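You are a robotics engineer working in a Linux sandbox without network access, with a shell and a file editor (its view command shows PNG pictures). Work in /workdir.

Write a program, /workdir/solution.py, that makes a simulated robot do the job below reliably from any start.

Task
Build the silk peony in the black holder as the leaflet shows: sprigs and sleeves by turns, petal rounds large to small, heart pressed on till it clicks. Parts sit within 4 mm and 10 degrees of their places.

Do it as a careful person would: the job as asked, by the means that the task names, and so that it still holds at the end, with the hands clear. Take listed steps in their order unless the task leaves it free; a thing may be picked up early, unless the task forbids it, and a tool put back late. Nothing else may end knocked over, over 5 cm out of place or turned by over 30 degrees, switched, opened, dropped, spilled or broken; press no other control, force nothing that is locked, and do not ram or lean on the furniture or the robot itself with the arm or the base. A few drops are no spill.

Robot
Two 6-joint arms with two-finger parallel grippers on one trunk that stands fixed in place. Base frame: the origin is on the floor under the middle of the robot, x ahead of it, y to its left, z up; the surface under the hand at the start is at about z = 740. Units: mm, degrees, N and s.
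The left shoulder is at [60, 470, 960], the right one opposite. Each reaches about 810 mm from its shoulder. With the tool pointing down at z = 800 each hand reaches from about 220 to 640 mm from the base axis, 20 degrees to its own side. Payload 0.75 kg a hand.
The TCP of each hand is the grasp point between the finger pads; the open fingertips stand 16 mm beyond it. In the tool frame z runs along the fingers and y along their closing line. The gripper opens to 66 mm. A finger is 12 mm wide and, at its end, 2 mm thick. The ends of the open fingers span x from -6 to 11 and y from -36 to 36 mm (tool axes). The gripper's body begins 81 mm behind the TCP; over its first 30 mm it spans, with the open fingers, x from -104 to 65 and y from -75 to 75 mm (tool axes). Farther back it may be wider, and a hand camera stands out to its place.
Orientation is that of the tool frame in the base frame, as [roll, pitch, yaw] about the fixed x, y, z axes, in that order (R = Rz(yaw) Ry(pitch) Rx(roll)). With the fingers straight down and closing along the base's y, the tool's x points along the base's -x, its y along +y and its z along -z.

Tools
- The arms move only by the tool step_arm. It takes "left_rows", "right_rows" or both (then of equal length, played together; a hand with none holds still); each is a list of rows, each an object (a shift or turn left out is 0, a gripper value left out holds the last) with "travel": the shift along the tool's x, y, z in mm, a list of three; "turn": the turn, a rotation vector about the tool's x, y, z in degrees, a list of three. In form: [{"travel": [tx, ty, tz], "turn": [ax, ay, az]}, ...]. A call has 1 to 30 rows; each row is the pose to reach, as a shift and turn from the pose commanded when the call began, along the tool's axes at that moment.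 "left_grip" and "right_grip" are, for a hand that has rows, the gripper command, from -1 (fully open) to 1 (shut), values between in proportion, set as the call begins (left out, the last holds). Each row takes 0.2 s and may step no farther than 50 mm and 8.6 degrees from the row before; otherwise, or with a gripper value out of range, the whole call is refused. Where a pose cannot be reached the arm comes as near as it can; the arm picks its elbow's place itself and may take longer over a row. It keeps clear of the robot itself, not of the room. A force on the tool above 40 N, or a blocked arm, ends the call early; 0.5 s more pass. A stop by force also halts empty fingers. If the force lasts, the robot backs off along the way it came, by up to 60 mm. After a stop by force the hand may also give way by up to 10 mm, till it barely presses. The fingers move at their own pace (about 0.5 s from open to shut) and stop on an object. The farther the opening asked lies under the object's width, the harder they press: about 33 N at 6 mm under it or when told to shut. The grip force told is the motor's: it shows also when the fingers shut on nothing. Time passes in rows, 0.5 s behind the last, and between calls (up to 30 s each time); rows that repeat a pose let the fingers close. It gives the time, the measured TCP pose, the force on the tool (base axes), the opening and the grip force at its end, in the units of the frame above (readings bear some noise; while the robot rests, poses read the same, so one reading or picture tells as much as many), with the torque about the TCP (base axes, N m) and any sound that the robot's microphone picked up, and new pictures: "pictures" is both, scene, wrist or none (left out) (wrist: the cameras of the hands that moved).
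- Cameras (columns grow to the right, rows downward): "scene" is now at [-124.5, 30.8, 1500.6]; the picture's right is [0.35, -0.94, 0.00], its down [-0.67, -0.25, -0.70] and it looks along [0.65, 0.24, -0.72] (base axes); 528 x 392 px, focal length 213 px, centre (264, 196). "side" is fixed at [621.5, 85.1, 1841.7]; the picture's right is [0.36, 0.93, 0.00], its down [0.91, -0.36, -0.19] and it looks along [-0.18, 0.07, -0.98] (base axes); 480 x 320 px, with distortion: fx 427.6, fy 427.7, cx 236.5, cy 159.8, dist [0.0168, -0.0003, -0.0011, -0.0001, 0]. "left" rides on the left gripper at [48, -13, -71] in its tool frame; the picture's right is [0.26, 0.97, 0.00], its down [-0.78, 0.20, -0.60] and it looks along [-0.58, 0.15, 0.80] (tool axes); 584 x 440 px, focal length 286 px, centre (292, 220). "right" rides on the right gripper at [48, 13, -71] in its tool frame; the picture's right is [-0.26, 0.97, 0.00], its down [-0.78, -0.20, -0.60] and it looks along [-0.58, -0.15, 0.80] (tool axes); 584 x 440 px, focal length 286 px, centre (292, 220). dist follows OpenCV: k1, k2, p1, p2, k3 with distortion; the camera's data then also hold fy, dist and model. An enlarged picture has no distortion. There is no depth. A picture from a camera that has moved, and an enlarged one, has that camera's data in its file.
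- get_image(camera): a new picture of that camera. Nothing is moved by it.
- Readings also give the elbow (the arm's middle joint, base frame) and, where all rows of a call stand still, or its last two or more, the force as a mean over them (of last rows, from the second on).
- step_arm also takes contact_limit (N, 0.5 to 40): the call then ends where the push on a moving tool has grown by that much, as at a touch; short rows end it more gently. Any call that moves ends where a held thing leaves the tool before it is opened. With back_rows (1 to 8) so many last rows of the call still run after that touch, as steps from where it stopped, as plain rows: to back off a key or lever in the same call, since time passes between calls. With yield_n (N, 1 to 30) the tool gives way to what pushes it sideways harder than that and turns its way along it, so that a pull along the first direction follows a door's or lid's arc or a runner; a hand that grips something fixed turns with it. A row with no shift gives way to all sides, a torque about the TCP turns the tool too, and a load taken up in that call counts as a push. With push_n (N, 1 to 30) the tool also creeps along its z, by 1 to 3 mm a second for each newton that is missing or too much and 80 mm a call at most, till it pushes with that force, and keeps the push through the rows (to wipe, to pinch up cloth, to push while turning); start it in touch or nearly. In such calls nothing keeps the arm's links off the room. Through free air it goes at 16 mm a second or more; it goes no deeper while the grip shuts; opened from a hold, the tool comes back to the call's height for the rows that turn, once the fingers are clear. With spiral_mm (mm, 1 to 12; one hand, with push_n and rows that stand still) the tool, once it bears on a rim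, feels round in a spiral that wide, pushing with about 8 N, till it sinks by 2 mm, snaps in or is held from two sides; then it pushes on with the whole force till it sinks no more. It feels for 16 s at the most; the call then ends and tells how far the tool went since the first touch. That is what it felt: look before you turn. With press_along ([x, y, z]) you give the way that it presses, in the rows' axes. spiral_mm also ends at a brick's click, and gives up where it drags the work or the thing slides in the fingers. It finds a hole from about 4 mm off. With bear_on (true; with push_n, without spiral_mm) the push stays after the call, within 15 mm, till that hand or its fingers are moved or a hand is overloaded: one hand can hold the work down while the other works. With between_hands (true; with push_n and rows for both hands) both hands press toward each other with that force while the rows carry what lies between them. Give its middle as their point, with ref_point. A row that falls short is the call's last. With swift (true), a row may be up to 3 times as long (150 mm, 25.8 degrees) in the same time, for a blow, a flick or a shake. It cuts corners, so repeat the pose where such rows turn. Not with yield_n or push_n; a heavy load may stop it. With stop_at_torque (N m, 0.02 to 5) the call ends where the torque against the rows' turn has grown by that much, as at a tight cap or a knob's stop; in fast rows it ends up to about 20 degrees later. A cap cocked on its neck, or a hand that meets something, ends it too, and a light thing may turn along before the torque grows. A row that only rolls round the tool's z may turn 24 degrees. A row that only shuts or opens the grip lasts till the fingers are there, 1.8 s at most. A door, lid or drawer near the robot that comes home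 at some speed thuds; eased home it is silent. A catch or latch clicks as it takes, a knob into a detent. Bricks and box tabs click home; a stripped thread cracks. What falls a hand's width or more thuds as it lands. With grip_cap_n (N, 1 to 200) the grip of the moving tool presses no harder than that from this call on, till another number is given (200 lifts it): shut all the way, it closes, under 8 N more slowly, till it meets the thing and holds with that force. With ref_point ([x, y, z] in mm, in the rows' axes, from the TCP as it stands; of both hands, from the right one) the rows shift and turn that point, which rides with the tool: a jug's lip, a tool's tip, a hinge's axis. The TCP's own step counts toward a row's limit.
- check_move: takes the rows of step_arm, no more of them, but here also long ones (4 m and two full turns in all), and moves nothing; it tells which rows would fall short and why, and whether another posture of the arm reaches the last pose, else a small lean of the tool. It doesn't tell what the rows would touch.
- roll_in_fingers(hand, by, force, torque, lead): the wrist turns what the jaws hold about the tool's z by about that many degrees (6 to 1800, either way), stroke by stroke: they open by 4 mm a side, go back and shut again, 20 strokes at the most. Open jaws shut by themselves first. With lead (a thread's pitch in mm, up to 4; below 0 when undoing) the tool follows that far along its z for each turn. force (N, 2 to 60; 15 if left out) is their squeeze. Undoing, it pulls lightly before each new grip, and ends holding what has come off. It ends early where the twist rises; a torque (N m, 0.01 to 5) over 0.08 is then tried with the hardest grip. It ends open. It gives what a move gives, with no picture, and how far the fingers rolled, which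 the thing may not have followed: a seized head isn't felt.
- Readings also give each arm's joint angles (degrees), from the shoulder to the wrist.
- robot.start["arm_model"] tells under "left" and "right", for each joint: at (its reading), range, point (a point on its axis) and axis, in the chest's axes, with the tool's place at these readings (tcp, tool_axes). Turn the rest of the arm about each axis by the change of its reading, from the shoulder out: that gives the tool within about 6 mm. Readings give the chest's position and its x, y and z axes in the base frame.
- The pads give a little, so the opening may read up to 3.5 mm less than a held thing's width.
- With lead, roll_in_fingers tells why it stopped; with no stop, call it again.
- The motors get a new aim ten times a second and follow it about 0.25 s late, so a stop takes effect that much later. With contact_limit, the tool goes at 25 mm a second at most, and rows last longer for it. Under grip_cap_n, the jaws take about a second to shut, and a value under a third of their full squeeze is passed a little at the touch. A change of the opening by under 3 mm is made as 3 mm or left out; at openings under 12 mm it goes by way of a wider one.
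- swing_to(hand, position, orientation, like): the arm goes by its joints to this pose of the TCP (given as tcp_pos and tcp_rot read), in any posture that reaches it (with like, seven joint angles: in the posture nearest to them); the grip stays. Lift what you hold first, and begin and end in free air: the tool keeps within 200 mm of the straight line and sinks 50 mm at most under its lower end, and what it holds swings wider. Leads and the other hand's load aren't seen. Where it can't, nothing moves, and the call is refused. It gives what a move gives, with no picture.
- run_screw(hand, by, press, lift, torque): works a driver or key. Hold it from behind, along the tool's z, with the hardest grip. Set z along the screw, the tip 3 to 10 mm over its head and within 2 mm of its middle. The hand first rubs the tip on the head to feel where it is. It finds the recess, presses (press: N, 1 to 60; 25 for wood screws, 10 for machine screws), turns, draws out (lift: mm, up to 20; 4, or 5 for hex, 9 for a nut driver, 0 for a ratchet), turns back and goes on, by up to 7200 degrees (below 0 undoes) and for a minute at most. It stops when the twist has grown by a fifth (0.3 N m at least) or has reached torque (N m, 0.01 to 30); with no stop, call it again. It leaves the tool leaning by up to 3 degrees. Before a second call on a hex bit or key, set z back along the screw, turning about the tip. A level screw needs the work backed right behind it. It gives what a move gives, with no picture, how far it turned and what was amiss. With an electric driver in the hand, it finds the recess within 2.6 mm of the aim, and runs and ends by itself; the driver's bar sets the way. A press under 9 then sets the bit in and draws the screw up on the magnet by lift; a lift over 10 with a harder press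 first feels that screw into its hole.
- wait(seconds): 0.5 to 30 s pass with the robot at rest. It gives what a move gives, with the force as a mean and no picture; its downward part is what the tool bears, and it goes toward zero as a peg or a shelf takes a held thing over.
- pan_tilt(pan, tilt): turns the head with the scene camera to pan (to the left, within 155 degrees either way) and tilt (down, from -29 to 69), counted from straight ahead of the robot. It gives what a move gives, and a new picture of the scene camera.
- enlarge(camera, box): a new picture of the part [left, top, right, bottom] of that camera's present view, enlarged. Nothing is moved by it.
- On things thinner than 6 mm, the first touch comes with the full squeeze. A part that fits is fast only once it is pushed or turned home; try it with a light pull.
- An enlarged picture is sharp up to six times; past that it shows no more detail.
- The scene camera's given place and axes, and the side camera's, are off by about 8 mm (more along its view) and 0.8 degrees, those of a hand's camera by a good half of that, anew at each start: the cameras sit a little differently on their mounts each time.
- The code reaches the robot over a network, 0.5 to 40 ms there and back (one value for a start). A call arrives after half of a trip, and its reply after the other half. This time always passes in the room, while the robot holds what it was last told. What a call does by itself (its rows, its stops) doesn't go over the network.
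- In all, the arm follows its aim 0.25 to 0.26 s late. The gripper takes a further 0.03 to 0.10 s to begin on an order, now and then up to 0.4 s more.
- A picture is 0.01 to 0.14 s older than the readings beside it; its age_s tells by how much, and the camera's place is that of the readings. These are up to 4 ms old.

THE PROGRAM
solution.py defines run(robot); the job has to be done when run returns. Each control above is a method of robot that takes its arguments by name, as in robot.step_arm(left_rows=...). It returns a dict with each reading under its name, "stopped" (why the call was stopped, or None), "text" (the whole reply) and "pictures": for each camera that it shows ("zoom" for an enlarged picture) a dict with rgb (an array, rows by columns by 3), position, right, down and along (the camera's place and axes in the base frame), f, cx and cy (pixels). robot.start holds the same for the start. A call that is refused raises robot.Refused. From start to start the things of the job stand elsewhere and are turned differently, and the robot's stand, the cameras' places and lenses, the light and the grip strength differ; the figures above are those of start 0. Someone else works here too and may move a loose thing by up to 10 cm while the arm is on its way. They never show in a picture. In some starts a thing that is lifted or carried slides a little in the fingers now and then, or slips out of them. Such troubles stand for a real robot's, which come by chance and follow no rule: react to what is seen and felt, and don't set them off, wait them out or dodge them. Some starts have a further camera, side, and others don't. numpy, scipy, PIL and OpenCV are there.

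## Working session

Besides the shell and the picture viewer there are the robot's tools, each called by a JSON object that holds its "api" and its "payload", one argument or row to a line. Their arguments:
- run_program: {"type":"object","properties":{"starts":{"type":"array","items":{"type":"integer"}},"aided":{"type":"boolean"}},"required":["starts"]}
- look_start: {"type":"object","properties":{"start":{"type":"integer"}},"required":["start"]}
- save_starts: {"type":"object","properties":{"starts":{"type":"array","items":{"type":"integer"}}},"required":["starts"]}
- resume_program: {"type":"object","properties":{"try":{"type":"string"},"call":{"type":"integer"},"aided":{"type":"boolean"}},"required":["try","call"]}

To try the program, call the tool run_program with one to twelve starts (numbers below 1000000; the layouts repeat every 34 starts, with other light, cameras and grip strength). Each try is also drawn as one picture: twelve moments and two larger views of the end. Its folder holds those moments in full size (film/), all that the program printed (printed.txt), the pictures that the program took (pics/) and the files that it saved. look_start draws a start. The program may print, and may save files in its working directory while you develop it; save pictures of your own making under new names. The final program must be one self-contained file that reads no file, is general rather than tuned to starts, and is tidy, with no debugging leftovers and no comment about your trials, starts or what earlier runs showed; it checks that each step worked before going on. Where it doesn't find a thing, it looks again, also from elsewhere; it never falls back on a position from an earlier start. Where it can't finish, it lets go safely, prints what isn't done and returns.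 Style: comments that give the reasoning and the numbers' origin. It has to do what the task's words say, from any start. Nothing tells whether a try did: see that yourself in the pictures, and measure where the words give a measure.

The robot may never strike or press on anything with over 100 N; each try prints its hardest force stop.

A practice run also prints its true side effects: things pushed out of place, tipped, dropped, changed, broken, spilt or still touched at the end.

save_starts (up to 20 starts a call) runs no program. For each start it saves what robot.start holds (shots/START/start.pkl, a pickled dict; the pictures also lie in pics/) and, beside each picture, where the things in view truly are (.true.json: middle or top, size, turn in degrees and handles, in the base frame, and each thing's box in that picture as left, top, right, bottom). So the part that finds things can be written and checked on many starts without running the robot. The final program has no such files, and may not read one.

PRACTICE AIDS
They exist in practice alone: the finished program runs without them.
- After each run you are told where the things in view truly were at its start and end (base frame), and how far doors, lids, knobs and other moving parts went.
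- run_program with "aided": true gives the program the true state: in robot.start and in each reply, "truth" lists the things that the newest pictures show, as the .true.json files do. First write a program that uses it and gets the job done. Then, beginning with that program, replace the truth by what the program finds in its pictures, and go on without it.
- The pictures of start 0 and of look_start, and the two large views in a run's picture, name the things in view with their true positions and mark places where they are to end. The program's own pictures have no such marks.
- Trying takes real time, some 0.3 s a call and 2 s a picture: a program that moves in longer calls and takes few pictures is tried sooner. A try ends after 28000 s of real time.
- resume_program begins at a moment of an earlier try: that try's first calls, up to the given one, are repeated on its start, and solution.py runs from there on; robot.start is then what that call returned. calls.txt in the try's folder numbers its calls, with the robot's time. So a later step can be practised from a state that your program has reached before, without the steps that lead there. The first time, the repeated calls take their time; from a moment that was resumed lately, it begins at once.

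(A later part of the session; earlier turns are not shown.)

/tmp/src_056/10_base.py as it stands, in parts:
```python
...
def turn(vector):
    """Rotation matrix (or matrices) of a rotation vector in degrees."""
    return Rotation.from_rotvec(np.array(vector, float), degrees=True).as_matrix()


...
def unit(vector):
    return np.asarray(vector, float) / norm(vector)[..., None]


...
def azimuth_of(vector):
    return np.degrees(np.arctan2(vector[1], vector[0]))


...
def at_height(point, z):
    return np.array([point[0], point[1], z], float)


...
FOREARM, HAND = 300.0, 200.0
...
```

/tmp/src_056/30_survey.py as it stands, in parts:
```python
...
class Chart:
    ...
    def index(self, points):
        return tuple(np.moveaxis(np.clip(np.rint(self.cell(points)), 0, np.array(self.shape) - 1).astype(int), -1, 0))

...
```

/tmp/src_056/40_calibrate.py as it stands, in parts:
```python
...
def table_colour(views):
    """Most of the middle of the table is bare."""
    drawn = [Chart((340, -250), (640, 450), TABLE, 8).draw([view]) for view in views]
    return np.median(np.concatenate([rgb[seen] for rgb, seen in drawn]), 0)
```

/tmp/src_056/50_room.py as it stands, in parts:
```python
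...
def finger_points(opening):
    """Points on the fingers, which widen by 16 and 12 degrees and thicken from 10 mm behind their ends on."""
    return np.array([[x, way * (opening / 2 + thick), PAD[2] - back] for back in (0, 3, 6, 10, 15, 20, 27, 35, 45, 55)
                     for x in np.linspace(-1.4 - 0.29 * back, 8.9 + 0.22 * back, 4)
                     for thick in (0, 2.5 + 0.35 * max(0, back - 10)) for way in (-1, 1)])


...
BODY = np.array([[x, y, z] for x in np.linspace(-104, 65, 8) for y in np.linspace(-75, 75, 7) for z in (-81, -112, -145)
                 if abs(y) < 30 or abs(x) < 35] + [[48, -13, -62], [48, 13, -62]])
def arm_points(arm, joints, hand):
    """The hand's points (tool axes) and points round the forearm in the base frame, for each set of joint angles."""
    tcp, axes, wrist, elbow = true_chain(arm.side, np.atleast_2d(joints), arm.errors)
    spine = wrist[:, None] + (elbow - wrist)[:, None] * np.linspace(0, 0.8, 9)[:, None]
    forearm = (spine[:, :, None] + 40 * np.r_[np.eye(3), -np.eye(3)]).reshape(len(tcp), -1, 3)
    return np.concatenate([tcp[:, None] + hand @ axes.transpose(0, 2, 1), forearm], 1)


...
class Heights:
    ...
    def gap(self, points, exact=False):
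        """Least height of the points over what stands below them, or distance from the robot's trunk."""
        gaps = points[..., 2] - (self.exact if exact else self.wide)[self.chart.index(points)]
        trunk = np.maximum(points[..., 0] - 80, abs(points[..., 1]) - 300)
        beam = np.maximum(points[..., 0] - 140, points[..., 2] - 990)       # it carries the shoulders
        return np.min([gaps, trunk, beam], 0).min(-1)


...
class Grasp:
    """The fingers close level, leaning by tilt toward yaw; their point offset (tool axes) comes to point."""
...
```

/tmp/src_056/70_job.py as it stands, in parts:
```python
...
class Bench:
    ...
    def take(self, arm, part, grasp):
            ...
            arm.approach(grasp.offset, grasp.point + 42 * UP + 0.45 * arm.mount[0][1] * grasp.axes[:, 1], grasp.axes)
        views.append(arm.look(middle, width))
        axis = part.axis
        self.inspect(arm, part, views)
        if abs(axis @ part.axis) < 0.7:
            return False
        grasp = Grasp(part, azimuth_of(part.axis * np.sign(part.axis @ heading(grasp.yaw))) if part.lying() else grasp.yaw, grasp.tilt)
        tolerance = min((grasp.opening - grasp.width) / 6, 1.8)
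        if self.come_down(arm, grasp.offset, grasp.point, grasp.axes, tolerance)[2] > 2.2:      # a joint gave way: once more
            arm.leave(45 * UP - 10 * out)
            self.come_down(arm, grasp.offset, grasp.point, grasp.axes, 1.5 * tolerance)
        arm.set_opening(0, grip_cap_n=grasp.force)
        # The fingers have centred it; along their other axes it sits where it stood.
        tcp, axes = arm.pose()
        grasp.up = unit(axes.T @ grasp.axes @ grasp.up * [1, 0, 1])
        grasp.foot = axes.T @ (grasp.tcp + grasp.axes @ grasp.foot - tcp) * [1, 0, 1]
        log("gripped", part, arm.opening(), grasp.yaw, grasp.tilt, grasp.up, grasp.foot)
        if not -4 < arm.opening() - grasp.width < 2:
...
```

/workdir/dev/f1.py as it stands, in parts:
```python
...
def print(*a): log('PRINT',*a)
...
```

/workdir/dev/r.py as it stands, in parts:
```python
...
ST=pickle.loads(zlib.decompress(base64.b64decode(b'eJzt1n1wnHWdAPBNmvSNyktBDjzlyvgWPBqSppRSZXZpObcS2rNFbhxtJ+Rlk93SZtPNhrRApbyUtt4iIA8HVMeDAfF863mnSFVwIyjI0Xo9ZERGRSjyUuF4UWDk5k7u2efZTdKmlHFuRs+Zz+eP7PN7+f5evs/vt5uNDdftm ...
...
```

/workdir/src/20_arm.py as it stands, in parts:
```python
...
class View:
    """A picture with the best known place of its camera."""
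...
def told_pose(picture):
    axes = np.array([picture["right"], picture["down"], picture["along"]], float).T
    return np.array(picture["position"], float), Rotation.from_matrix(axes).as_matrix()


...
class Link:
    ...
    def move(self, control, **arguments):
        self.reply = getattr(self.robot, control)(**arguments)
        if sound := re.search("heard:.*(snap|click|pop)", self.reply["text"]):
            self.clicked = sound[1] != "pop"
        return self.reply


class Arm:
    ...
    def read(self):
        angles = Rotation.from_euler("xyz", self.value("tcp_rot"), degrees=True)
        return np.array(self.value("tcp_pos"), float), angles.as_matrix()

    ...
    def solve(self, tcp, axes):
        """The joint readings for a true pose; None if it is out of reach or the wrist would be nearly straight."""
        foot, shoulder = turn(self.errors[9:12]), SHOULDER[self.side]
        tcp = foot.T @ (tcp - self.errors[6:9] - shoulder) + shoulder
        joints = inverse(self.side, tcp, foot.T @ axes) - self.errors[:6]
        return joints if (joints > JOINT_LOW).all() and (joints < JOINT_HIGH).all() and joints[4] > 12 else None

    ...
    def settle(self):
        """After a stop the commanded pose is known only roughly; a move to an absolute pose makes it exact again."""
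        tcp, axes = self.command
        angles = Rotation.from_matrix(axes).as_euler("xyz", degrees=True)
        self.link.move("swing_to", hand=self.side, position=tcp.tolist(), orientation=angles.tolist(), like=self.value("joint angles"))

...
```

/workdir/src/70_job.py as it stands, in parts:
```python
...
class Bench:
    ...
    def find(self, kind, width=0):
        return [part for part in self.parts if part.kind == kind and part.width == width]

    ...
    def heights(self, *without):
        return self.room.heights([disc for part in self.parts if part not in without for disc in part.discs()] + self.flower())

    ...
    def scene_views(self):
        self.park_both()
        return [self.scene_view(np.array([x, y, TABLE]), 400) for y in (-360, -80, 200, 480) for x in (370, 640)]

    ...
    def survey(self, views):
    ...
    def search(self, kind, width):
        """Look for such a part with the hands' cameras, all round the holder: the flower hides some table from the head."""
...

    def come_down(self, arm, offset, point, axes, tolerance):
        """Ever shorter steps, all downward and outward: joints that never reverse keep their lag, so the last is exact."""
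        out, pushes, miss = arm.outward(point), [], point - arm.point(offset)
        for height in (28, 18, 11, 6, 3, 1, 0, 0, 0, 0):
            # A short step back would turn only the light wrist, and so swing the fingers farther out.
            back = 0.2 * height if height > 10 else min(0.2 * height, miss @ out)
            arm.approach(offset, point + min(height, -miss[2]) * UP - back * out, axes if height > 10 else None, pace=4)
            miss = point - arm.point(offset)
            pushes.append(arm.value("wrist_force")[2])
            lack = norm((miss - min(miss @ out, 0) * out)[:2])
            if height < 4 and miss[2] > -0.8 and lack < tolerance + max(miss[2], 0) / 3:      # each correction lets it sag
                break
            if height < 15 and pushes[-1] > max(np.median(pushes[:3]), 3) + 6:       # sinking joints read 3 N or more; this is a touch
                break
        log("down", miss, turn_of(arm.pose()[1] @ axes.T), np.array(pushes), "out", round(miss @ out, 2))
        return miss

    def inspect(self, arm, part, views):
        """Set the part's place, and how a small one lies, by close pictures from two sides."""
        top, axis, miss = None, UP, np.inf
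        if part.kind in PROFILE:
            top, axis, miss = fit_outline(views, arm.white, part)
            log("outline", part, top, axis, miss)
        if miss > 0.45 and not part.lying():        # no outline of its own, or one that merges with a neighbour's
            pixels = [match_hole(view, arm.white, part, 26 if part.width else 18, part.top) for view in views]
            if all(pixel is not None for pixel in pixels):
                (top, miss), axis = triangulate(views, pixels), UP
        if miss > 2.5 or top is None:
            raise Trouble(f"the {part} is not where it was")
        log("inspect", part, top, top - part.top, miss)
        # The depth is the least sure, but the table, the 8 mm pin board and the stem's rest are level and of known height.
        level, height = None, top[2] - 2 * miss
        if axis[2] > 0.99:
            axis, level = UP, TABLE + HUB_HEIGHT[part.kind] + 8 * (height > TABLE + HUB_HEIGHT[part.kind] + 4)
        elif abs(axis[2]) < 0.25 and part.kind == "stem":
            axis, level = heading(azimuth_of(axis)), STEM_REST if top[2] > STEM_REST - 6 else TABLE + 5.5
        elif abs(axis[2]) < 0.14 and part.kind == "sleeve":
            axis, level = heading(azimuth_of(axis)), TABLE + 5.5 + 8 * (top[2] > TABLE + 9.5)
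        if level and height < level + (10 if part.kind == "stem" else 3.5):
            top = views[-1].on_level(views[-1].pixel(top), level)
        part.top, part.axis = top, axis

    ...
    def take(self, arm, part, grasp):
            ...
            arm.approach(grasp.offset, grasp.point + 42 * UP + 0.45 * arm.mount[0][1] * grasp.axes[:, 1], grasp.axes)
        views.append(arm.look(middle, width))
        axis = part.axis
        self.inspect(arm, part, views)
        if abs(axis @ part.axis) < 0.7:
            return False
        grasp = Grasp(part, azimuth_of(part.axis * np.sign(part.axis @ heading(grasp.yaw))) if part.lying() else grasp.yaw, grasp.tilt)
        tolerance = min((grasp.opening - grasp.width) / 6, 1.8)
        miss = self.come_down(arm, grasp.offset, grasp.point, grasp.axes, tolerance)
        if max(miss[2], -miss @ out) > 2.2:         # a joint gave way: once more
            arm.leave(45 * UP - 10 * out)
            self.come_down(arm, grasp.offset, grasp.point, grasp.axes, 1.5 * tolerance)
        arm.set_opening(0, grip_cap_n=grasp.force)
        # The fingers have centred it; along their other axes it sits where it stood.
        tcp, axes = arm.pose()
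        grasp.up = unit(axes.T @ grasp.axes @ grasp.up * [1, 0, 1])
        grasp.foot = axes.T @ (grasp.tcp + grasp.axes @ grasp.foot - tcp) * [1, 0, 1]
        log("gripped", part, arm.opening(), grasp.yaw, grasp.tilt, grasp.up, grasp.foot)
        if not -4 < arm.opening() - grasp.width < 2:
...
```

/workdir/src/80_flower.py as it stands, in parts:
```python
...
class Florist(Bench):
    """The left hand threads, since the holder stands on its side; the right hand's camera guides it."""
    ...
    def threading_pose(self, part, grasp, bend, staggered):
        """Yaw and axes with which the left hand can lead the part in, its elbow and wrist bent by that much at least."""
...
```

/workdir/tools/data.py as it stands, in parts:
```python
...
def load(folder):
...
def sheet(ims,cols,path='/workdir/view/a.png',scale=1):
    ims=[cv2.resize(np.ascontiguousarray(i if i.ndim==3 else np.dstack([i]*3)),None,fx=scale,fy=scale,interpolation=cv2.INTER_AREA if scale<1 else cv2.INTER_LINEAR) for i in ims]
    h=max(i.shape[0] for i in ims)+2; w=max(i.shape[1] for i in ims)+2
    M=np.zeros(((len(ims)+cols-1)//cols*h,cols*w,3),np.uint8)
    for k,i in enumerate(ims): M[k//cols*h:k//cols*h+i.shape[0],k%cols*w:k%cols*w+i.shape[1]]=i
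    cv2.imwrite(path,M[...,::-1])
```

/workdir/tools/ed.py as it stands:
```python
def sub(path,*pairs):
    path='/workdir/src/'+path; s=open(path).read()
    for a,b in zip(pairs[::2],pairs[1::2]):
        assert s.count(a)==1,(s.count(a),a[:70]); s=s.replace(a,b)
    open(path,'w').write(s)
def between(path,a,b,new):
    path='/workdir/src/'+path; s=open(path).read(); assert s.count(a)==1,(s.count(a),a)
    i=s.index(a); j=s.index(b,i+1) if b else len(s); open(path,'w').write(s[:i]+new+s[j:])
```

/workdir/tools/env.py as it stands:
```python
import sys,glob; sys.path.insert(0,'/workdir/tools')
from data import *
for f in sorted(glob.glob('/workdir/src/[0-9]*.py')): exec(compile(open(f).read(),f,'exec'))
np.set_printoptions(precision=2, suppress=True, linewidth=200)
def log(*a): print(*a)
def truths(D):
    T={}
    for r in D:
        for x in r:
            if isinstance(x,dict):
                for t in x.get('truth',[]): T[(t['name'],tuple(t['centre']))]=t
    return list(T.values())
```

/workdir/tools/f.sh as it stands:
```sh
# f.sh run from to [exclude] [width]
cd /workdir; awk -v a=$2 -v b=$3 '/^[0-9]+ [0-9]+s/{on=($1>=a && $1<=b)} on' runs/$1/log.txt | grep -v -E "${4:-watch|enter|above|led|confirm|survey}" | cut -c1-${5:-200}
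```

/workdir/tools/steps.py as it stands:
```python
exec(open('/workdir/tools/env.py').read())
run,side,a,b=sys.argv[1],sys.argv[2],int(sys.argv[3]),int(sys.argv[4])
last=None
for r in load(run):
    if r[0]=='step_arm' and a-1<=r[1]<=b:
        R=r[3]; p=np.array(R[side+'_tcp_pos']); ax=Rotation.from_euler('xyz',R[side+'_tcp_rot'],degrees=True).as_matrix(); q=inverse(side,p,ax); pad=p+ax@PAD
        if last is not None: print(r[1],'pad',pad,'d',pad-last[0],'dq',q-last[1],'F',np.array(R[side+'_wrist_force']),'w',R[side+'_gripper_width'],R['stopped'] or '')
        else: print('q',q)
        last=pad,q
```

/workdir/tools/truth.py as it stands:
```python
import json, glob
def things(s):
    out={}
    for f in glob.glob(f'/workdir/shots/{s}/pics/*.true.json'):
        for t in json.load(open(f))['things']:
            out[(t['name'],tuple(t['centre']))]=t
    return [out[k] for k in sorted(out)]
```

```bash
cd /workdir && python3 - <<'E'
exec(open('tools/ed.py').read())
old=open('/tmp/src_056/70_job.py').read()
i=old.index('    def come_down'); j=old.index('    def inspect')
between('70_job.py','    def come_down','    def inspect',old[i:j])
sub('70_job.py','''        miss = self.come_down(arm, grasp.offset, grasp.point, grasp.axes, tolerance)
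        if max(miss[2], -miss @ out) > 2.2:         # a joint gave way: once more
''','''        if self.come_down(arm, grasp.offset, grasp.point, grasp.axes, tolerance)[2] > 2.2:      # a joint gave way: once more
''')
E
diff /tmp/src_056/70_job.py src/70_job.py; sh tools/f.sh 058_start161 840 1152 "watch|enter|above|led|travel|opened" 330 | cut -c1-260 | grep -v "survey" | head -50
```

```text
69c69,70
<         hidden = [part for part in self.parts if self.done and survey.hides(part)]      # they are taken to be still there
---
>         # What stood on the table where the flower now hides it is taken to be still there.
>         hidden = [part for part in self.parts if self.done and part.top[2] < TABLE + 100 and survey.hides(part)]
847 1208s inspect calyx [351.87 -32.99 752.99] [-0.13 -2.99  0.99] 0.10839388537996499
856 1217s down [-3.59  4.43 -2.35] [-0.67 -0.44 -0.26] [ 4.2  4.7  3.   4.6  5.8  5.   7.8 10.  10.3] out -5.63
864 1225s down [-3.12  2.63 -3.47] [-2.15 -1.    0.27] [-4.7 -3.6  2.5  5.2  5.4  5.1  9.3] out -3.84
865 1227s gripped calyx 0.0 -29.71507165059778 30 [-0.53 -0.   -0.85] [15.45  0.   21.66]
865 1227s TROUBLE the calyx was not gripped
872 1237s confirm ('sprig', 0) 19.0
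873 1237s confirm ('sleeve', 0) 22.0
884 1244s search [('56 mm petal round', [398.0, 302.0, 748.0]), ('42 mm petal round', [482.0, 348.0, 748.0]), ('112 mm petal round', [493.0, 205.0, 748.0]), ('stamen', [382.0, 250.0, 747.0]), ('heart', [406.0, -356.0, 756.0]), ('sleeve', [339.0, -26.0, 762.0])
886 1249s search [('112 mm petal round', [489.0, 201.0, 748.0]), ('42 mm petal round', [540.0, -86.0, 748.0]), ('sleeve', [336.0, -32.0, 762.0])]
888 1255s search [('112 mm petal round', [491.0, 203.0, 748.0]), ('84 mm petal round', [617.0, 168.0, 748.0]), ('sleeve', [338.0, -32.0, 762.0])]
890 1259s search [('122 mm petal round', [745.0, 376.0, 748.0]), ('112 mm petal round', [489.0, 203.0, 748.0]), ('42 mm petal round', [396.0, 301.0, 748.0]), ('98 mm petal round', [478.0, 345.0, 748.0]), ('stamen', [375.0, 244.0, 747.0])]
892 1263s search [('112 mm petal round', [489.0, 204.0, 748.0]), ('sleeve', [337.0, -31.0, 762.0])]
896 1272s search [('42 mm petal round', [540.0, -84.0, 748.0]), ('70 mm petal round', [638.0, -93.0, 748.0]), ('42 mm petal round', [828.0, -153.0, 748.0]), ('stamen', [379.0, 232.0, 747.0]), ('calyx', [337.0, -30.0, 752.0])]
902 1288s TROUBLE the calyx is not where it was
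909 1297s confirm ('sprig', 0) 19.0
910 1297s confirm ('sleeve', 0) 22.0
921 1305s search [('56 mm petal round', [398.0, 302.0, 748.0]), ('112 mm petal round', [493.0, 205.0, 748.0]), ('42 mm petal round', [482.0, 348.0, 748.0]), ('stamen', [381.0, 249.0, 747.0]), ('heart', [407.0, -350.0, 756.0]), ('sleeve', [338.0, -27.0, 762.0])
923 1310s search [('112 mm petal round', [489.0, 201.0, 748.0]), ('42 mm petal round', [540.0, -86.0, 748.0]), ('sleeve', [336.0, -32.0, 762.0])]
925 1315s search [('112 mm petal round', [491.0, 203.0, 748.0]), ('84 mm petal round', [618.0, 168.0, 748.0]), ('sleeve', [339.0, -31.0, 762.0])]
927 1319s search [('122 mm petal round', [747.0, 377.0, 748.0]), ('112 mm petal round', [489.0, 203.0, 748.0]), ('42 mm petal round', [397.0, 301.0, 748.0]), ('98 mm petal round', [479.0, 346.0, 748.0]), ('stamen', [375.0, 244.0, 747.0])]
929 1323s search [('112 mm petal round', [490.0, 204.0, 748.0]), ('sleeve', [337.0, -31.0, 762.0])]
933 1332s search [('42 mm petal round', [541.0, -84.0, 748.0]), ('70 mm petal round', [638.0, -92.0, 748.0]), ('calyx', [338.0, -29.0, 752.0])]
939 1347s TROUBLE the calyx is not where it was
946 1357s confirm ('sprig', 0) 19.0
947 1357s confirm ('sleeve', 0) 22.0
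958 1365s search [('56 mm petal round', [398.0, 302.0, 748.0]), ('112 mm petal round', [493.0, 204.0, 748.0]), ('42 mm petal round', [482.0, 347.0, 748.0]), ('stamen', [381.0, 249.0, 747.0]), ('heart', [406.0, -355.0, 756.0]), ('sleeve', [338.0, -27.0, 762.0])
960 1370s search [('112 mm petal round', [489.0, 201.0, 748.0]), ('42 mm petal round', [540.0, -85.0, 748.0]), ('sleeve', [337.0, -32.0, 762.0])]
962 1376s search [('112 mm petal round', [490.0, 203.0, 748.0]), ('84 mm petal round', [618.0, 168.0, 748.0]), ('sleeve', [338.0, -31.0, 762.0])]
964 1380s search [('122 mm petal round', [747.0, 378.0, 748.0]), ('112 mm petal round', [490.0, 204.0, 748.0]), ('42 mm petal round', [397.0, 302.0, 748.0]), ('98 mm petal round', [480.0, 345.0, 748.0]), ('stamen', [376.0, 243.0, 747.0])]
966 1384s search [('112 mm petal round', [491.0, 204.0, 748.0]), ('sleeve', [338.0, -31.0, 762.0])]
970 1392s search [('42 mm petal round', [541.0, -83.0, 748.0]), ('70 mm petal round', [639.0, -93.0, 748.0]), ('42 mm petal round', [829.0, -154.0, 748.0]), ('stamen', [380.0, 233.0, 747.0]), ('calyx', [338.0, -29.0, 752.0])]
976 1408s TROUBLE the calyx is not where it was
983 1417s confirm ('sprig', 0) 19.0
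984 1417s confirm ('sleeve', 0) 22.0
995 1425s search [('56 mm petal round', [398.0, 302.0, 748.0]), ('42 mm petal round', [482.0, 348.0, 748.0]), ('112 mm petal round', [493.0, 205.0, 748.0]), ('stamen', [381.0, 249.0, 747.0]), ('heart', [407.0, -353.0, 756.0]), ('sleeve', [339.0, -27.0, 762.0])
997 1430s search [('112 mm petal round', [488.0, 200.0, 748.0]), ('42 mm petal round', [540.0, -86.0, 748.0]), ('sleeve', [336.0, -32.0, 762.0])]
999 1436s search [('112 mm petal round', [492.0, 203.0, 748.0]), ('84 mm petal round', [618.0, 168.0, 748.0]), ('sleeve', [338.0, -32.0, 762.0])]
1001 1440s search [('122 mm petal round', [747.0, 377.0, 748.0]), ('112 mm petal round', [490.0, 203.0, 748.0]), ('42 mm petal round', [397.0, 301.0, 748.0]), ('98 mm petal round', [479.0, 345.0, 748.0]), ('stamen', [376.0, 244.0, 747.0])]
1003 1444s search [('112 mm petal round', [490.0, 204.0, 748.0]), ('sleeve', [337.0, -31.0, 762.0])]
1007 1452s search [('42 mm petal round', [541.0, -84.0, 748.0]), ('70 mm petal round', [638.0, -94.0, 748.0]), ('42 mm petal round', [828.0, -155.0, 748.0]), ('calyx', [338.0, -30.0, 752.0])]
1013 1468s inspect calyx [360.32 -62.55 714.06] [ 22.52 -32.68 -37.94] 1.0204412429170977
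1017 1472s down [ -3.96   2.28 -14.82] [-1.2  -0.8  -0.26] [ 4.7  4.8  8.8 15.5] out -3.89
1026 1482s down [-1.07 -0.14 -0.03] [-0.74 -0.21 -0.03] [-0.8  3.4  4.3  4.7  5.1  5.5  4.7  4.8] out -0.39
1027 1483s gripped calyx 0.6 -45.937351733219174 30 [-0.51 -0.   -0.86] [11.34 -0.   21.61]
1027 1483s TROUBLE the calyx was not gripped
1034 1493s confirm ('sprig', 0) 19.0
1035 1493s confirm ('sleeve', 0) 22.0
1048 1504s inspect calyx [349.54 -53.1  751.52] [-1.64 -0.44 -0.48] 0.12954774799244814
1057 1512s down [-2.15  4.46 -2.38] [-1.05 -0.47 -0.42] [ 4.6  3.6  5.3  4.8  4.8  7.   7.4  9.4 10.9] out -4.94
1064 1520s down [-4.08  6.45 -6.09] [-2.52 -1.66 -0.45] [-5.7 -2.6  3.6  4.8  5.7  9.9] out -7.62
```

```bash
cd /workdir && sh tools/f.sh 058_start165 1180 1362 "watch|enter|travel|opened" 260 | cut -c1-220 | head -50; grep -n -i "stamen" runs/058_start165/log.txt | grep -v survey | head -12 | cut -c1-200
```

```text
1181 1573s led 36.5 [ 0.24 -0.32 36.02]
1185 1580s confirm ('round', 70) 13.0
1190 1589s inspect 56 mm petal round [403.77 -52.85 747.23] [ 1.12  0.11 -0.27] 0.20244934082536845
1197 1595s down [ 0.18 -0.87  1.91] [-0.06  0.17 -0.02] [3.3 4.1 3.  3.8 3.4 4.4 3.5] out 0.82
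1198 1597s gripped 56 mm petal round 52.2 3.2333295258625228 30 [-0.5  -0.   -0.87] [13.45 -0.   23.04]
1209 1617s sight 56 mm petal round mouth [-0.36  0.9   0.83] 0.19 end [ 1.96 -0.59  2.49] 0.08
1226 1635s above 10 [ 0.03 -0.11 -2.33]
1232 1640s led 13.0653206012393 [-0.06  0.39 10.08]
1236 1646s confirm ('round', 56) 15.0
1241 1652s inspect 42 mm petal round [514.   285.81 747.82] [-0.57  1.    0.32] 0.008377975098935387
1248 1658s down [-0.3  -0.34 -0.48] [-0.07  0.1  -0.1 ] [4.5 4.5 3.8 4.2 3.6 4.2 4.4] out -0.15
1249 1660s gripped 42 mm petal round 39.2 -22.165384015568222 18 [-0.32 -0.   -0.95] [12.27 -0.   23.33]
1260 1678s sight 42 mm petal round mouth [-0.37  0.83  0.6 ] 0.07 end [ 3.79 -1.52  0.6 ] 0.09
1268 1690s above 1 [ 0.21  0.01 -1.8 ]
1271 1693s led 8.335425518296375 [ 0.73 -1.05  5.98]
1275 1699s confirm ('round', 42) 15.0
1275 1699s relocate stamen right [ 603.05 -146.34  747.  ] [325.  24. 747.] 75.79508254221126
1280 1706s outline stamen [ 606.63 -147.07  749.22] [-0.06 -0.01  1.  ] 0.08489587448020397
1280 1706s inspect stamen [ 606.63 -147.07  749.22] [ 3.58 -0.73  2.22] 0.08489587448020397
1289 1715s down [-0.37 -0.88  0.69] [-0.29  0.07 -0.34] [2.4 2.2 2.5 4.2 3.8 3.1 3.  4.  3. ] out -0.77
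1290 1716s gripped stamen 20.7 30.79508254221126 18 [-0.31  0.   -0.95] [ 8.2  -0.   22.62]
1298 1727s down [ 0.42  0.53 -0.04] [ 0.54 -0.27  0.18] [4.3 3.7 4.1 3.8 4.6 5.1] out 0.66
1306 1743s outline stamen [334.58  -7.89 743.13] [ 0.71  0.   -0.7 ] 0.307923271712466
1306 1743s inspect stamen [334.58  -7.89 743.13] [  9.58 -31.89  -3.87] 0.307923271712466
1313 1752s down [-1.06  2.34 -3.65] [-0.24  0.01  0.09] [2.5 3.5 3.1 4.  4.7 6.9 9.9] out -2.56
1320 1760s down [-1.45  2.56 -3.83] [-1.46 -0.85  0.13] [-3.2 -0.4  4.2  3.4  4.1  9.1] out -2.94
1321 1762s gripped stamen 0.0 0.18612600093020235 18 [-0.45  0.    0.89] [12.09  0.    6.69]
1321 1762s TROUBLE the stamen was not gripped
1328 1773s confirm ('round', 56) 0.0
1336 1773s survey [('stamen', [316.0, -11.0, 747.0]), ('heart', [355.0, -260.0, 756.0]), ('holder', [465.0, 87.0, 780.0])] 1
1341 1783s outline stamen [319.97 -13.12 742.63] [ 0.58 -0.75  0.33] 0.28828168342595933
1341 1783s inspect stamen [319.97 -13.12 742.63] [ 3.74 -2.22 -4.37] 0.28828168342595933
1341 1783s TROUBLE the stamen cannot be reached
1348 1794s confirm ('round', 56) 0.0
1356 1794s survey [('stamen', [315.0, -11.0, 747.0]), ('heart', [355.0, -260.0, 756.0]), ('holder', [465.0, 87.0, 780.0])] 1
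1361 1805s outline stamen [320.19 -13.35 742.49] [ 0.57 -0.75  0.33] 0.28783942346194386
1361 1805s inspect stamen [320.19 -13.35 742.49] [ 4.96 -2.45 -4.51] 0.28783942346194386
1361 1805s TROUBLE the stamen cannot be reached
478:1275 1699s relocate stamen right [ 603.05 -146.34  747.  ] [325.  24. 747.] 75.79508254221126
480:1280 1706s outline stamen [ 606.63 -147.07  749.22] [-0.06 -0.01  1.  ] 0.08489587448020397
481:1280 1706s inspect stamen [ 606.63 -147.07  749.22] [ 3.58 -0.73  2.22] 0.08489587448020397
483:1290 1716s gripped stamen 20.7 30.79508254221126 18 [-0.31  0.   -0.95] [ 8.2  -0.   22.62]
489:1306 1743s outline stamen [334.58  -7.89 743.13] [ 0.71  0.   -0.7 ] 0.307923271712466
490:1306 1743s inspect stamen [334.58  -7.89 743.13] [  9.58 -31.89  -3.87] 0.307923271712466
493:1321 1762s gripped stamen 0.0 0.18612600093020235 18 [-0.45  0.    0.89] [12.09  0.    6.69]
494:1321 1762s TROUBLE the stamen was not gripped
499:1341 1783s outline stamen [319.97 -13.12 742.63] [ 0.58 -0.75  0.33] 0.28828168342595933
500:1341 1783s inspect stamen [319.97 -13.12 742.63] [ 3.74 -2.22 -4.37] 0.28828168342595933
501:1341 1783s TROUBLE the stamen cannot be reached
506:1361 1805s outline stamen [320.19 -13.35 742.49] [ 0.57 -0.75  0.33] 0.28783942346194386
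```

```bash
cd /workdir && cat tools/pics.py | head -30; python3 tools/steps.py 058_start165 right 1297 1301 | cut -c1-150; python3 tools/pics.py 058_start165 3 0.6 any 1299-1345 && cp view/a.png view/b.png; python3 tools/pics.py 058_start161 3 0.6 any 846-847,901-902,1012-1013,1047-1048,1103-1104
```

```text
# usage: pics.py run cols scale camera from to [rot]
exec(open('/workdir/tools/env.py').read())
run,cols,sc,cam=sys.argv[1],int(sys.argv[2]),float(sys.argv[3]),sys.argv[4]
sel=set()
for a in sys.argv[5].split(','):
    a=[int(v) for v in a.split('-')]; sel|=set(range(a[0],a[-1]+1))
gain=float(sys.argv[6]) if len(sys.argv)>6 else 1
ims=[]
for r in load(run):
    if r[0] in('enlarge','get_image') and r[1] in sel and cam in('any',r[2]['camera']):
        p=list(r[3]['pictures'].values())[0]; I=p['rgb']
        if p['down'][2]>0.3 and abs(p['along'][2])<.7: I=I[::-1,::-1]
        I=np.clip(I*gain,0,255).astype(np.uint8); cv2.putText(I,str(r[1]),(4,28),0,1,(255,255,0),2); ims.append(I)
sheet(ims,cols,scale=sc); print(len(ims))
q [ 58.76  44.6   80.5    7.69  39.67 -20.33]
1297 pad [331.8   11.77 747.48] d [ 0.11  0.23 -3.7 ] dq [-0.01  0.42  0.03  0.13 -0.54 -0.15] F [-4.5 -5.5  4.6] w 17.0 
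1298 pad [332.29  11.15 744.38] d [ 0.49 -0.63 -3.1 ] dq [-0.09  0.37 -0.05  0.07 -0.2  -0.26] F [-5.9 -8.1  5.1] w 17.0 
1299 pad [333.06  10.8  744.17] d [ 0.77 -0.35 -0.2 ] dq [ 0.02  0.05 -0.07 -0.43  0.03  0.17] F [-2.2 -4.2  0.7] w 30.0 
1300 pad [326.89  -0.17 793.37] d [ -6.17 -10.97  49.19] dq [-0.22 -6.79  1.93 -0.22  6.22  0.29] F [ 8.3 13.8 -5.2] w 30.0 
1301 pad [ 285.92 -521.25 1055.48] d [ -40.97 -521.08  262.12] dq [-72.21 -66.7   32.49  -6.17  41.67  18.68] F [ 9.7 -1.6  3.3] w 30.0 
13
5
```

View /workdir/view/b.png

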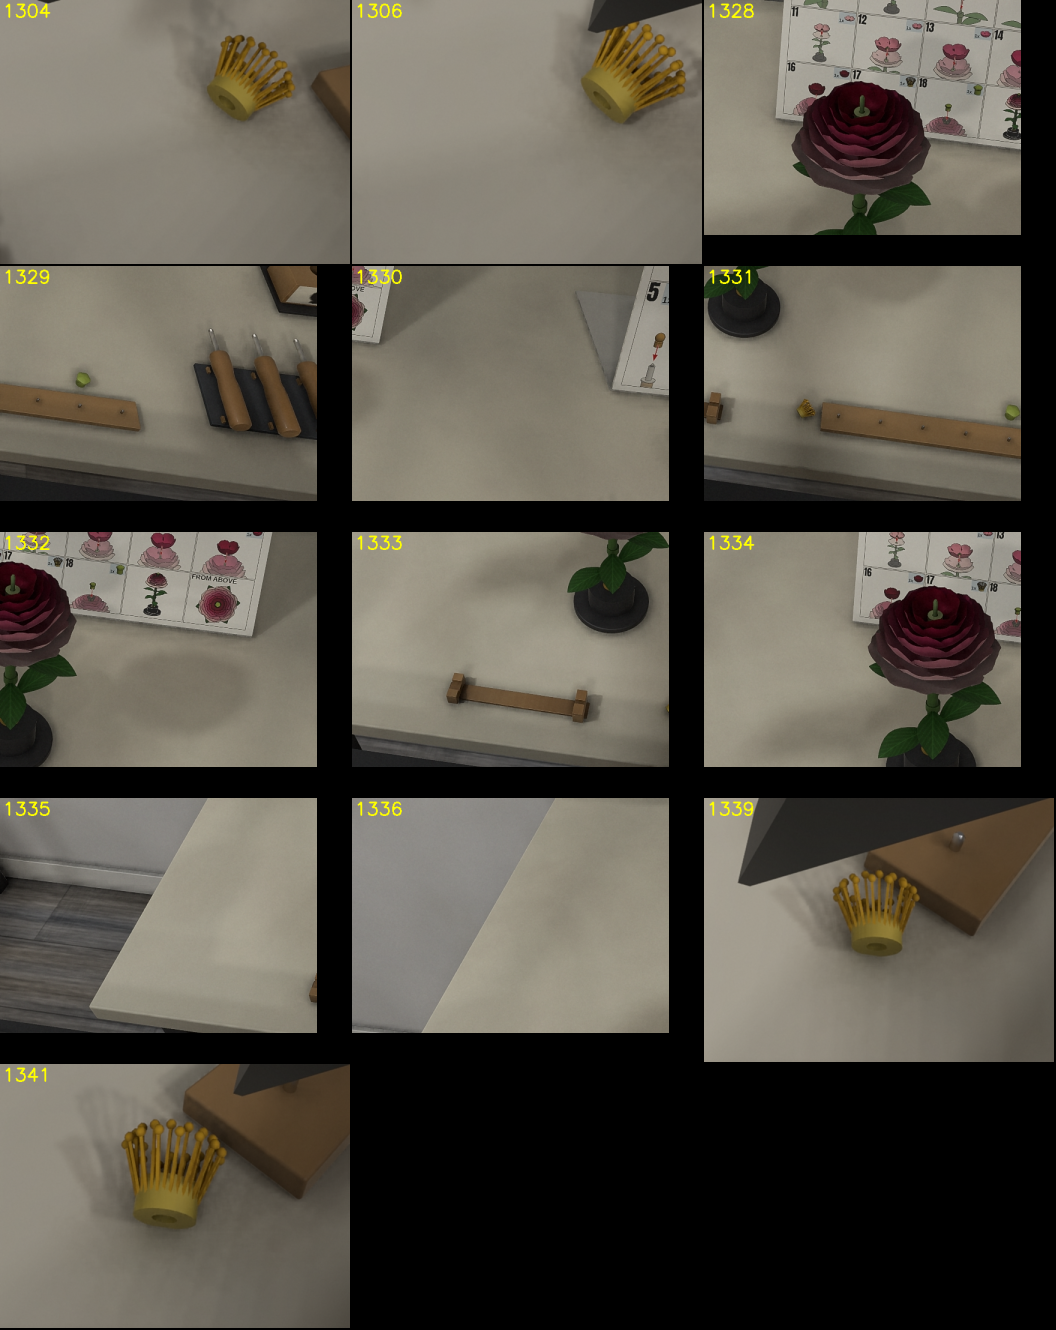

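View /workdir/view/a.png

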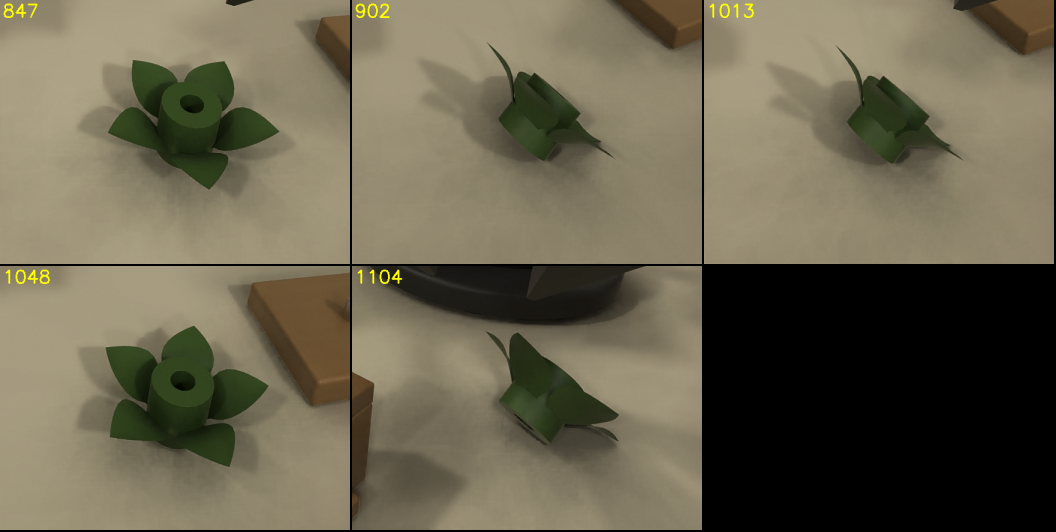

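```bash
cd /workdir && for d in runs/05[01568]_*; do awk -v r=${d##*/} '/s gripped /{g=$0} /left the tool|did not stay/ && /TROUBLE/{split(g,a," "); print r, "grip@"a[1], a[4],a[5],a[6], "drop@"$1, $(NF>12?11:5), $12}' $d/log.txt; done | cut -c1-110; cat tools/resume.py | cut -c1-220; cat dev/r1.py dev/r2.py
```

```text
051_start106 grip@926 84 mm petal drop@927 stay in
055_start143 grip@134 56 mm petal drop@135 row 4
056_start183 grip@940 70 mm petal drop@942 row 23
058_start164 grip@654 calyx 0.8 -16.07405438829199 drop@694 row 1
058_start165 grip@629 calyx 11.5 53.976182721909815 drop@657 row 4
058_start169 grip@794 112 mm petal drop@811 row 2
058_start172 grip@614 calyx 12.0 -74.2824717483511 drop@615 row 4
058_start172 grip@808 98 mm petal drop@809 row 6
058_start173 grip@671 calyx 9.6 34.81822112349595 drop@672 row 4
058_start175 grip@989 84 mm petal drop@990 row 4
# resume.py RUN DONE: writes dev/r.py, which takes up that run after DONE steps; prints the call
exec(open('/workdir/tools/env.py').read())
import base64,pickle,re,zlib
run,done=sys.argv[1],int(sys.argv[2]); D=load(run); L=open(f'/workdir/runs/{run}/log.txt').read()
S=[r for r in D if r[0]=='state']
if S: st=S[0][1]
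else:
    m=re.search(r'calibrated \S+ \[.*?\] \[(.*?)\]',L,re.S); vals=np.array(m[1].split(),float)
    st=dict(errors=vals[:36].reshape(2,18),white={r[2]:r[5] for r in D if r[0]=='view'},start=D[0][1])
P=[r for r in D if r[0]=='portrait']
if done: 
    p=[r for r in P if abs(r[6]-SEATS[done-1])<.1][0]; call=p[1]
else: p=P[0]; call=int(re.search(r'(\d+) \d+s calibrated',L)[1])
start={k:v for k,v in st['start'].items() if k!='truth'}; start['pictures']={k:dict(v,rgb=np.zeros_like(v['rgb'])) for k,v in start['pictures'].items()}
st=dict(st,start=start,scene=p[2],swhite=p[3],tip=p[4],ring=p[5],done=done)
open('/workdir/dev/r.py','w').write('import base64,zlib\nST=pickle.loads(zlib.decompress(base64.b64decode(%r)))\n'%base64.b64encode(zlib.compress(pickle.dumps(st)))+'''
def resumed(robot):
    robot.start=ST['start']; dump('state',ST)
    B=Florist(robot); B.link.move('wait',seconds=0.5)
    B.scene,B.white,B.tip,B.ring,B.done=ST['scene'],ST['swhite'],ST['tip'],ST['ring'],ST['done']
    for arm,e in zip(B.arms,ST['errors']): arm.errors=e; arm.white=ST['white'][arm.side]; arm.settle()
    B.survey(B.scene_views())
    return B
''')
print(run,'call',call)
def main(robot):
    B=resumed(robot)
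    while B.done<len(STEPS): B.attempt(B.step)
    log('DONE')
def run(robot): guarded(main,robot)
def main(robot):
    B=resumed(robot); B.recover()
    while B.done<len(STEPS): B.attempt(B.step)
    log('DONE')
def run(robot): guarded(main,robot)
```

```bash
cd /workdir && cat tools/data.py | head -40; cat tools/mkcal.py | cut -c1-200; head -c 700 dev/r.py | tail -c 100; tail -n 12 dev/r.py | cut -c1-200 | grep -v "^ST="
```

```text
import pickle, cv2, numpy as np
def load(folder):
    out=[]
    with open(f'/workdir/runs/{folder}/data.pkl','rb') as f:
        while True:
            try: rec=pickle.load(f)
            except EOFError: break
            for r in rec:
                if isinstance(r,dict) and 'pictures' in r:
                    for v in r['pictures'].values(): v['rgb']=cv2.imdecode(np.frombuffer(v['rgb'],np.uint8),1)
            out.append(rec)
    return out
def sheet(ims,cols,path='/workdir/view/a.png',scale=1):
    ims=[cv2.resize(np.ascontiguousarray(i if i.ndim==3 else np.dstack([i]*3)),None,fx=scale,fy=scale,interpolation=cv2.INTER_AREA if scale<1 else cv2.INTER_LINEAR) for i in ims]
    h=max(i.shape[0] for i in ims)+2; w=max(i.shape[1] for i in ims)+2
    M=np.zeros(((len(ims)+cols-1)//cols*h,cols*w,3),np.uint8)
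    for k,i in enumerate(ims): M[k//cols*h:k//cols*h+i.shape[0],k%cols*w:k%cols*w+i.shape[1]]=i
    cv2.imwrite(path,M[...,::-1])
# caches the pictures of the calibration; replays calibrate with the present code
exec(open('/workdir/tools/env.py').read())
import pickle,re
from truth import things
NM={'stem holder':'holder','flower stem':'stem','leaf sprig':'sprig','stem sleeve':'sleeve','calyx':'calyx','petal round':'round','stamen ring':'stamen','flower heart':'heart'}
def head(run,n=70):
    out=[]
    with open(f'/workdir/runs/{run}/data.pkl','rb') as f:
        while True:
            try: rec=pickle.load(f)
            except EOFError: break
            if rec[0] not in('start','view') and isinstance(rec[1],int) and rec[1]>n: break
            for r in rec:
                if isinstance(r,dict) and 'pictures' in r:
                    for v in r['pictures'].values(): v['rgb']=cv2.imdecode(np.frombuffer(v['rgb'],np.uint8),1)
            out.append(rec)
    return out
def dump(*a): pass
def log(*a): pass
class Fake:
    Refused=KeyError
    def __init__(s,D):
        s.start=D[0][1]; s.D=D; s.k={}
    def nxt(s,name,cam=None):
        L=[r for r in s.D if r[0]==name and (cam is None or r[2]['camera']==cam)]; k=s.k.get((name,cam),0); s.k[name,cam]=k+1
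        return dict(L[k][3],text='')
    def pan_tilt(s,**k): return s.nxt('pan_tilt')
    def enlarge(s,**k): return s.nxt('enlarge','scene')
    def get_image(s,camera):
        r=s.nxt('get_image',camera); i=[i for i,x in enumerate(s.D) if x[0]=='get_image' and x[3]['pictures'] is r['pictures']][0]
        s.B.link.reply=[x for x in s.D[:i] if x[0]=='step_arm'][-1][3]
        return r
class Cal(Florist):
    def travel(s,*a): pass
    def park(s,*a): pass
def calibrated(run):
    F=Fake(head(run)); B=F.B=Cal(F); B.calibrate(); return B
def report(run,B):
    s=int(run.split('start')[1]); kinds=[(p.kind,p.width) for p in B.parts]; want=STEPS+[('holder',0)]
    odd=[(k,kinds.count(k)) for k in set(kinds+want) if kinds.count(k)!=want.count(k)]; E=[]
    for t in things(s%34):
        k=NM.get(t['name']); c=[p for p in B.parts if p.kind==k and (k!='round' or p.width==t['size'][0])]
        if c and k!='stem': E.append((round(min(norm(p.top[:2]-t['centre'][:2]) for p in c),1),k))
    print(run,odd,'median',np.median([e[0] for e in E]).round(1),sorted(E)[-2:],'feet',B.left.errors[6:9],B.right.errors[6:9],flush=True)
if __name__=='__main__':
    _adjust=adjust
    def adjust(arms,scene,parts,sightings):
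        global last
        last=[(a.side,a.errors.copy(),a.corners,a.mount) for a in arms],scene,[(p.kind,p.top.copy(),p.width) for p in parts],sightings
        calls.append(last); return _adjust(arms,scene,parts,sightings)
    for run in sys.argv[1:]:
        calls=[]; B=calibrated(run); report(run,B)
        pickle.dump((B.parts,B.room,B.robot.start),open(f'/workdir/states/{int(run.split("start")[1])%34}.pkl','wb'))
        pickle.dump((calls,B.robot.start),open(f'/workdir/cal/{run}.pkl','wb'))
4fJavrq36+nKzGVdunjsT130ieEC1wZ7lWDsJMlRqHs7liJqi8wIbVmd5ikG3ITqm8hOy02iuYFBYODdM+dyzt2ZkHSPqiGRuPfHimport base64,zlib

def resumed(robot):
    robot.start=ST['start']; dump('state',ST)
    B=Florist(robot); B.link.move('wait',seconds=0.5)
    B.scene,B.white,B.tip,B.ring,B.done=ST['scene'],ST['swhite'],ST['tip'],ST['ring'],ST['done']
    for arm,e in zip(B.arms,ST['errors']): arm.errors=e; arm.white=ST['white'][arm.side]; arm.settle()
    B.survey(B.scene_views())
    return B
```

```bash
cd /workdir && cat > tools/state.py <<'E'
# state(run): calibration of a logged run
exec(open('/workdir/tools/env.py').read())
import base64,pickle,re,zlib
def dump(*a): pass
def state(run,D=None):
    D=D or load(run); L=open(f'/workdir/runs/{run}/log.txt').read()
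    S=[r for r in D if r[0]=='state']
    if S: return S[0][1],D
    vals=np.array(re.search(r'calibrated \S+ \[.*?\] \[(.*?)\]',L,re.S)[1].split(),float)
    told=told_pose([r for r in D if r[0]=='pan_tilt'][0][3]['pictures']['scene'])
    tiles=[View(r[3]['pictures']['zoom'],*told) for r in D if r[0]=='enlarge' and r[2]['camera']=='scene'][:8]
    tip=[r[2] for r in D if r[0]=='foot' and r[3]!='stem']
    start={k:v for k,v in D[0][1].items() if k!='truth'}; start['pictures']={k:dict(v,rgb=np.zeros_like(v['rgb'])) for k,v in start['pictures'].items()}
    tip=tip[0] if tip else None
    return dict(errors=vals[:36].reshape(2,18),white={r[2]:r[5] for r in D if r[0]=='view'},start=start,scene=(told[0]+vals[36:39],turn(vals[39:42])@told[1]),
                swhite=table_colour(tiles),tip=tip,ring=None if tip is None else at_height(tip,780)),D
class Still:
    Refused=KeyError
    def __init__(s,start): s.start=start
def offline(run,done,first):
    "Florist as it stood after the survey whose first tile is call first"
    st,D=state(run); B=Florist(Still(st['start'])); B.scene,B.white,B.tip,B.ring,B.done=st['scene'],st['swhite'],st['tip'],st['ring'],done
    for arm,e in zip(B.arms,st['errors']): arm.errors=e; arm.white=st['white'][arm.side]
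    B.link.reply=[r[3] for r in D if r[0] in('step_arm','swing_to') and r[1]<first][-1]
    B.survey([View(r[3]['pictures']['zoom'],*B.scene) for r in D if r[0]=='enlarge' and first<=r[1]<first+8]); return B,D
def views(D,*calls):
    out=[]
    for c in calls:
        p=[r for r in D if r[0] in('enlarge','get_image') and r[1]==c][0]; v=[r for r in D if r[0]=='view' and r[1]==c][0]
        out.append(View(list(p[3]['pictures'].values())[0],v[3],v[4]))
    return out,v[5]
if __name__=='__main__' and len(sys.argv)==3:
    st,D=state(sys.argv[1]); st=dict(st,done=int(sys.argv[2]))
    open('/workdir/dev/r.py','w').write('import base64,zlib\nST=pickle.loads(zlib.decompress(base64.b64decode(%r)))\n'%base64.b64encode(zlib.compress(pickle.dumps(st)))+'''
def resumed(robot):
    robot.start=ST['start']; dump('state',ST)
    B=Florist(robot); B.link.move('wait',seconds=0.5)
    B.scene,B.white,B.tip,B.ring,B.done=ST['scene'],ST['swhite'],ST['tip'],ST['ring'],ST['done']
    for arm,e in zip(B.arms,ST['errors']): arm.errors=e; arm.white=ST['white'][arm.side]; arm.settle()
    B.survey(B.scene_views())
    return B
''')
E
cat > /tmp/a.py <<'E'
exec(open('/workdir/tools/state.py').read())
B,D=offline('058_start165',15,1329)
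p=B.find('stamen')[0]; p.top=np.array([319.97,-13.12,742.63]); p.axis=unit([.58,-.75,.33])
H=B.heights(p)
for arm in B.arms:
  for tilt in (-30,-15,0,15,30):
    g=Grasp(p,azimuth_of(p.axis),tilt); j=arm.solve(g.tcp,g.axes)
    print(arm.side,tilt,g.tcp,j,(g.tcp-HAND*g.axes[:,2])[0].round(),H.gap(g.tcp+finger_points(g.opening+1)@g.axes.T,exact=True).round(1),j is not None and H.gap(arm_points(arm,j,BODY))[0].round(),arm.side=='left' and B.threading_pose(p,g,31,False) is not None)
E
python3 /tmp/a.py
```

```text
survey [('stamen', [316.0, -11.0, 747.0]), ('heart', [355.0, -260.0, 756.0])] 0
left -30 [327.73 -23.16 753.28] None 389.0 -9.7 False True
left -15 [326.   -20.91 755.51] None 358.0 -8.6 False True
left 0 [323.97 -18.29 756.92] [63.81 55.83 58.48 -2.64 62.01  7.01] 324.0 -7.4 53.0 True
left 15 [321.78 -15.47 757.42] [64.85 45.99 79.88 -6.88 35.78 10.96] 290.0 -6.9 54.0 True
left 30 [319.6  -12.64 756.98] None 258.0 -6.3 False True
right -30 [327.73 -23.16 753.28] [46.86 47.86 81.71 38.33 53.93 77.02] 389.0 -9.7 31.0 False
right -15 [326.   -20.91 755.51] [52.54 47.09 78.08 17.98 54.54 96.43] 358.0 -8.6 67.0 False
right 0 [323.97 -18.29 756.92] [ 58.31  49.37  71.62  -0.25  61.58 112.9 ] 324.0 -7.4 65.0 False
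right 15 [321.78 -15.47 757.42] [ 63.68  54.72  62.17 -14.33  73.24 123.61] 290.0 -6.9 42.0 False
right 30 [319.6  -12.64 756.98] [ 68.27  63.37  48.77 -25.52  87.83 128.46] 258.0 -6.3 16.0 False
```

```bash
cd /workdir && python3 - <<'E'
import glob,re,numpy as np
R={}
for d in sorted(glob.glob('/workdir/runs/05[01568]_*')):
    for l in open(d+'/log.txt'):
        m=re.search(r's inspect ([^\[]*) \[([^\]]*)\] \[([^\]]*)\] (\S+)',l)
        if m:
            s=np.array(m[3].split(),float); R.setdefault(m[1].split()[-1],[]).append((np.hypot(*s[:2]),s[2],float(m[4]),d[-12:],l.split()[0]))
for k,v in R.items():
    A=np.array([x[:3] for x in v]); print(k,len(A),np.percentile(A[:,0],[50,90,97]).round(1),'z',np.percentile(A[:,1],[1,10,50,90,99]).round(1),'miss',np.percentile(A[:,2],[50,90,99]).round(2),[(round(x[0]),x[3][:3]+x[3][-4:],x[4]) for x in v if x[0]>11])
E
cat > /tmp/a.py <<'E'
exec(open('/workdir/tools/state.py').read())
D=load('058_start161')
V,w=views(D,*[r[1] for r in D if r[0]=='enlarge' and r[2]['camera']!='scene' and (844<=r[1]<=847 or 899<=r[1]<=902 or 1100<=r[1]<=1104)])
sheet([v.rgb for v in V],3,scale=.7); print([(r[1],r[2]['camera']) for r in D if r[0]=='enlarge' and r[2]['camera']!='scene' and r[1]>840])
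E
python3 /tmp/a.py
```

```text
round 469 [1.5 4.6 6.7] z [-4.1 -1.8 -0.4  0.9  1.8] miss [0.1  0.25 0.52] [(12, '/05rt89', '976'), (30, '051t111', '794'), (13, '055t142', '935'), (16, '055t148', '932'), (12, '056t163', '1000'), (20, '058t173', '1066')]
stem 55 [2.4 3.1 4. ] z [-3.4 -2.  -0.6  1.3  2.4] miss [0.38 0.41 0.43] []
sprig 312 [1.3 3.3 6.8] z [-4.6 -2.2 -0.2  1.1  2.9] miss [0.09 0.24 0.63] []
sleeve 250 [ 1.6  5.1 10.6] z [-28.3  -4.7  -1.9  -0.2   6.9] miss [0.08 0.22 0.42] [(18, '051t105', '330'), (16, '051t111', '270'), (22, '055t138', '404'), (16, '055t148', '242'), (12, '056t162', '335'), (26, '058t172', '318'), (22, '058t173', '335'), (21, '058t173', '536')]
calyx 107 [ 2.5  6.6 13.6] z [-11.7  -2.3  -0.5   0.9   1.6] miss [0.09 0.25 0.59] [(18, '056t170', '632'), (40, '058t161', '1013'), (14, '058t164', '100'), (12, '058t166', '607'), (15, '058t169', '667')]
heart 78 [2.3 4.7 9.7] z [-6.  -3.4 -2.3 -0.5  7.1] miss [0.14 0.17 0.4 ] [(20, '051t130', '1536'), (12, '056t162', '1114')]
stamen 103 [ 2.7  5.3 16. ] z [-4.9 -1.9  0.5  2.3 20.4] miss [0.1  0.3  1.22] [(12, '051t103', '1030'), (19, '055t153', '1014'), (16, '055t153', '1042'), (18, '056t185', '987'), (33, '058t165', '1306')]
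[(845, 'left'), (847, 'left'), (900, 'left'), (902, 'left'), (937, 'left'), (939, 'left'), (974, 'left'), (976, 'left'), (1011, 'left'), (1013, 'left'), (1046, 'left'), (1048, 'left'), (1102, 'left'), (1104, 'left')]
```

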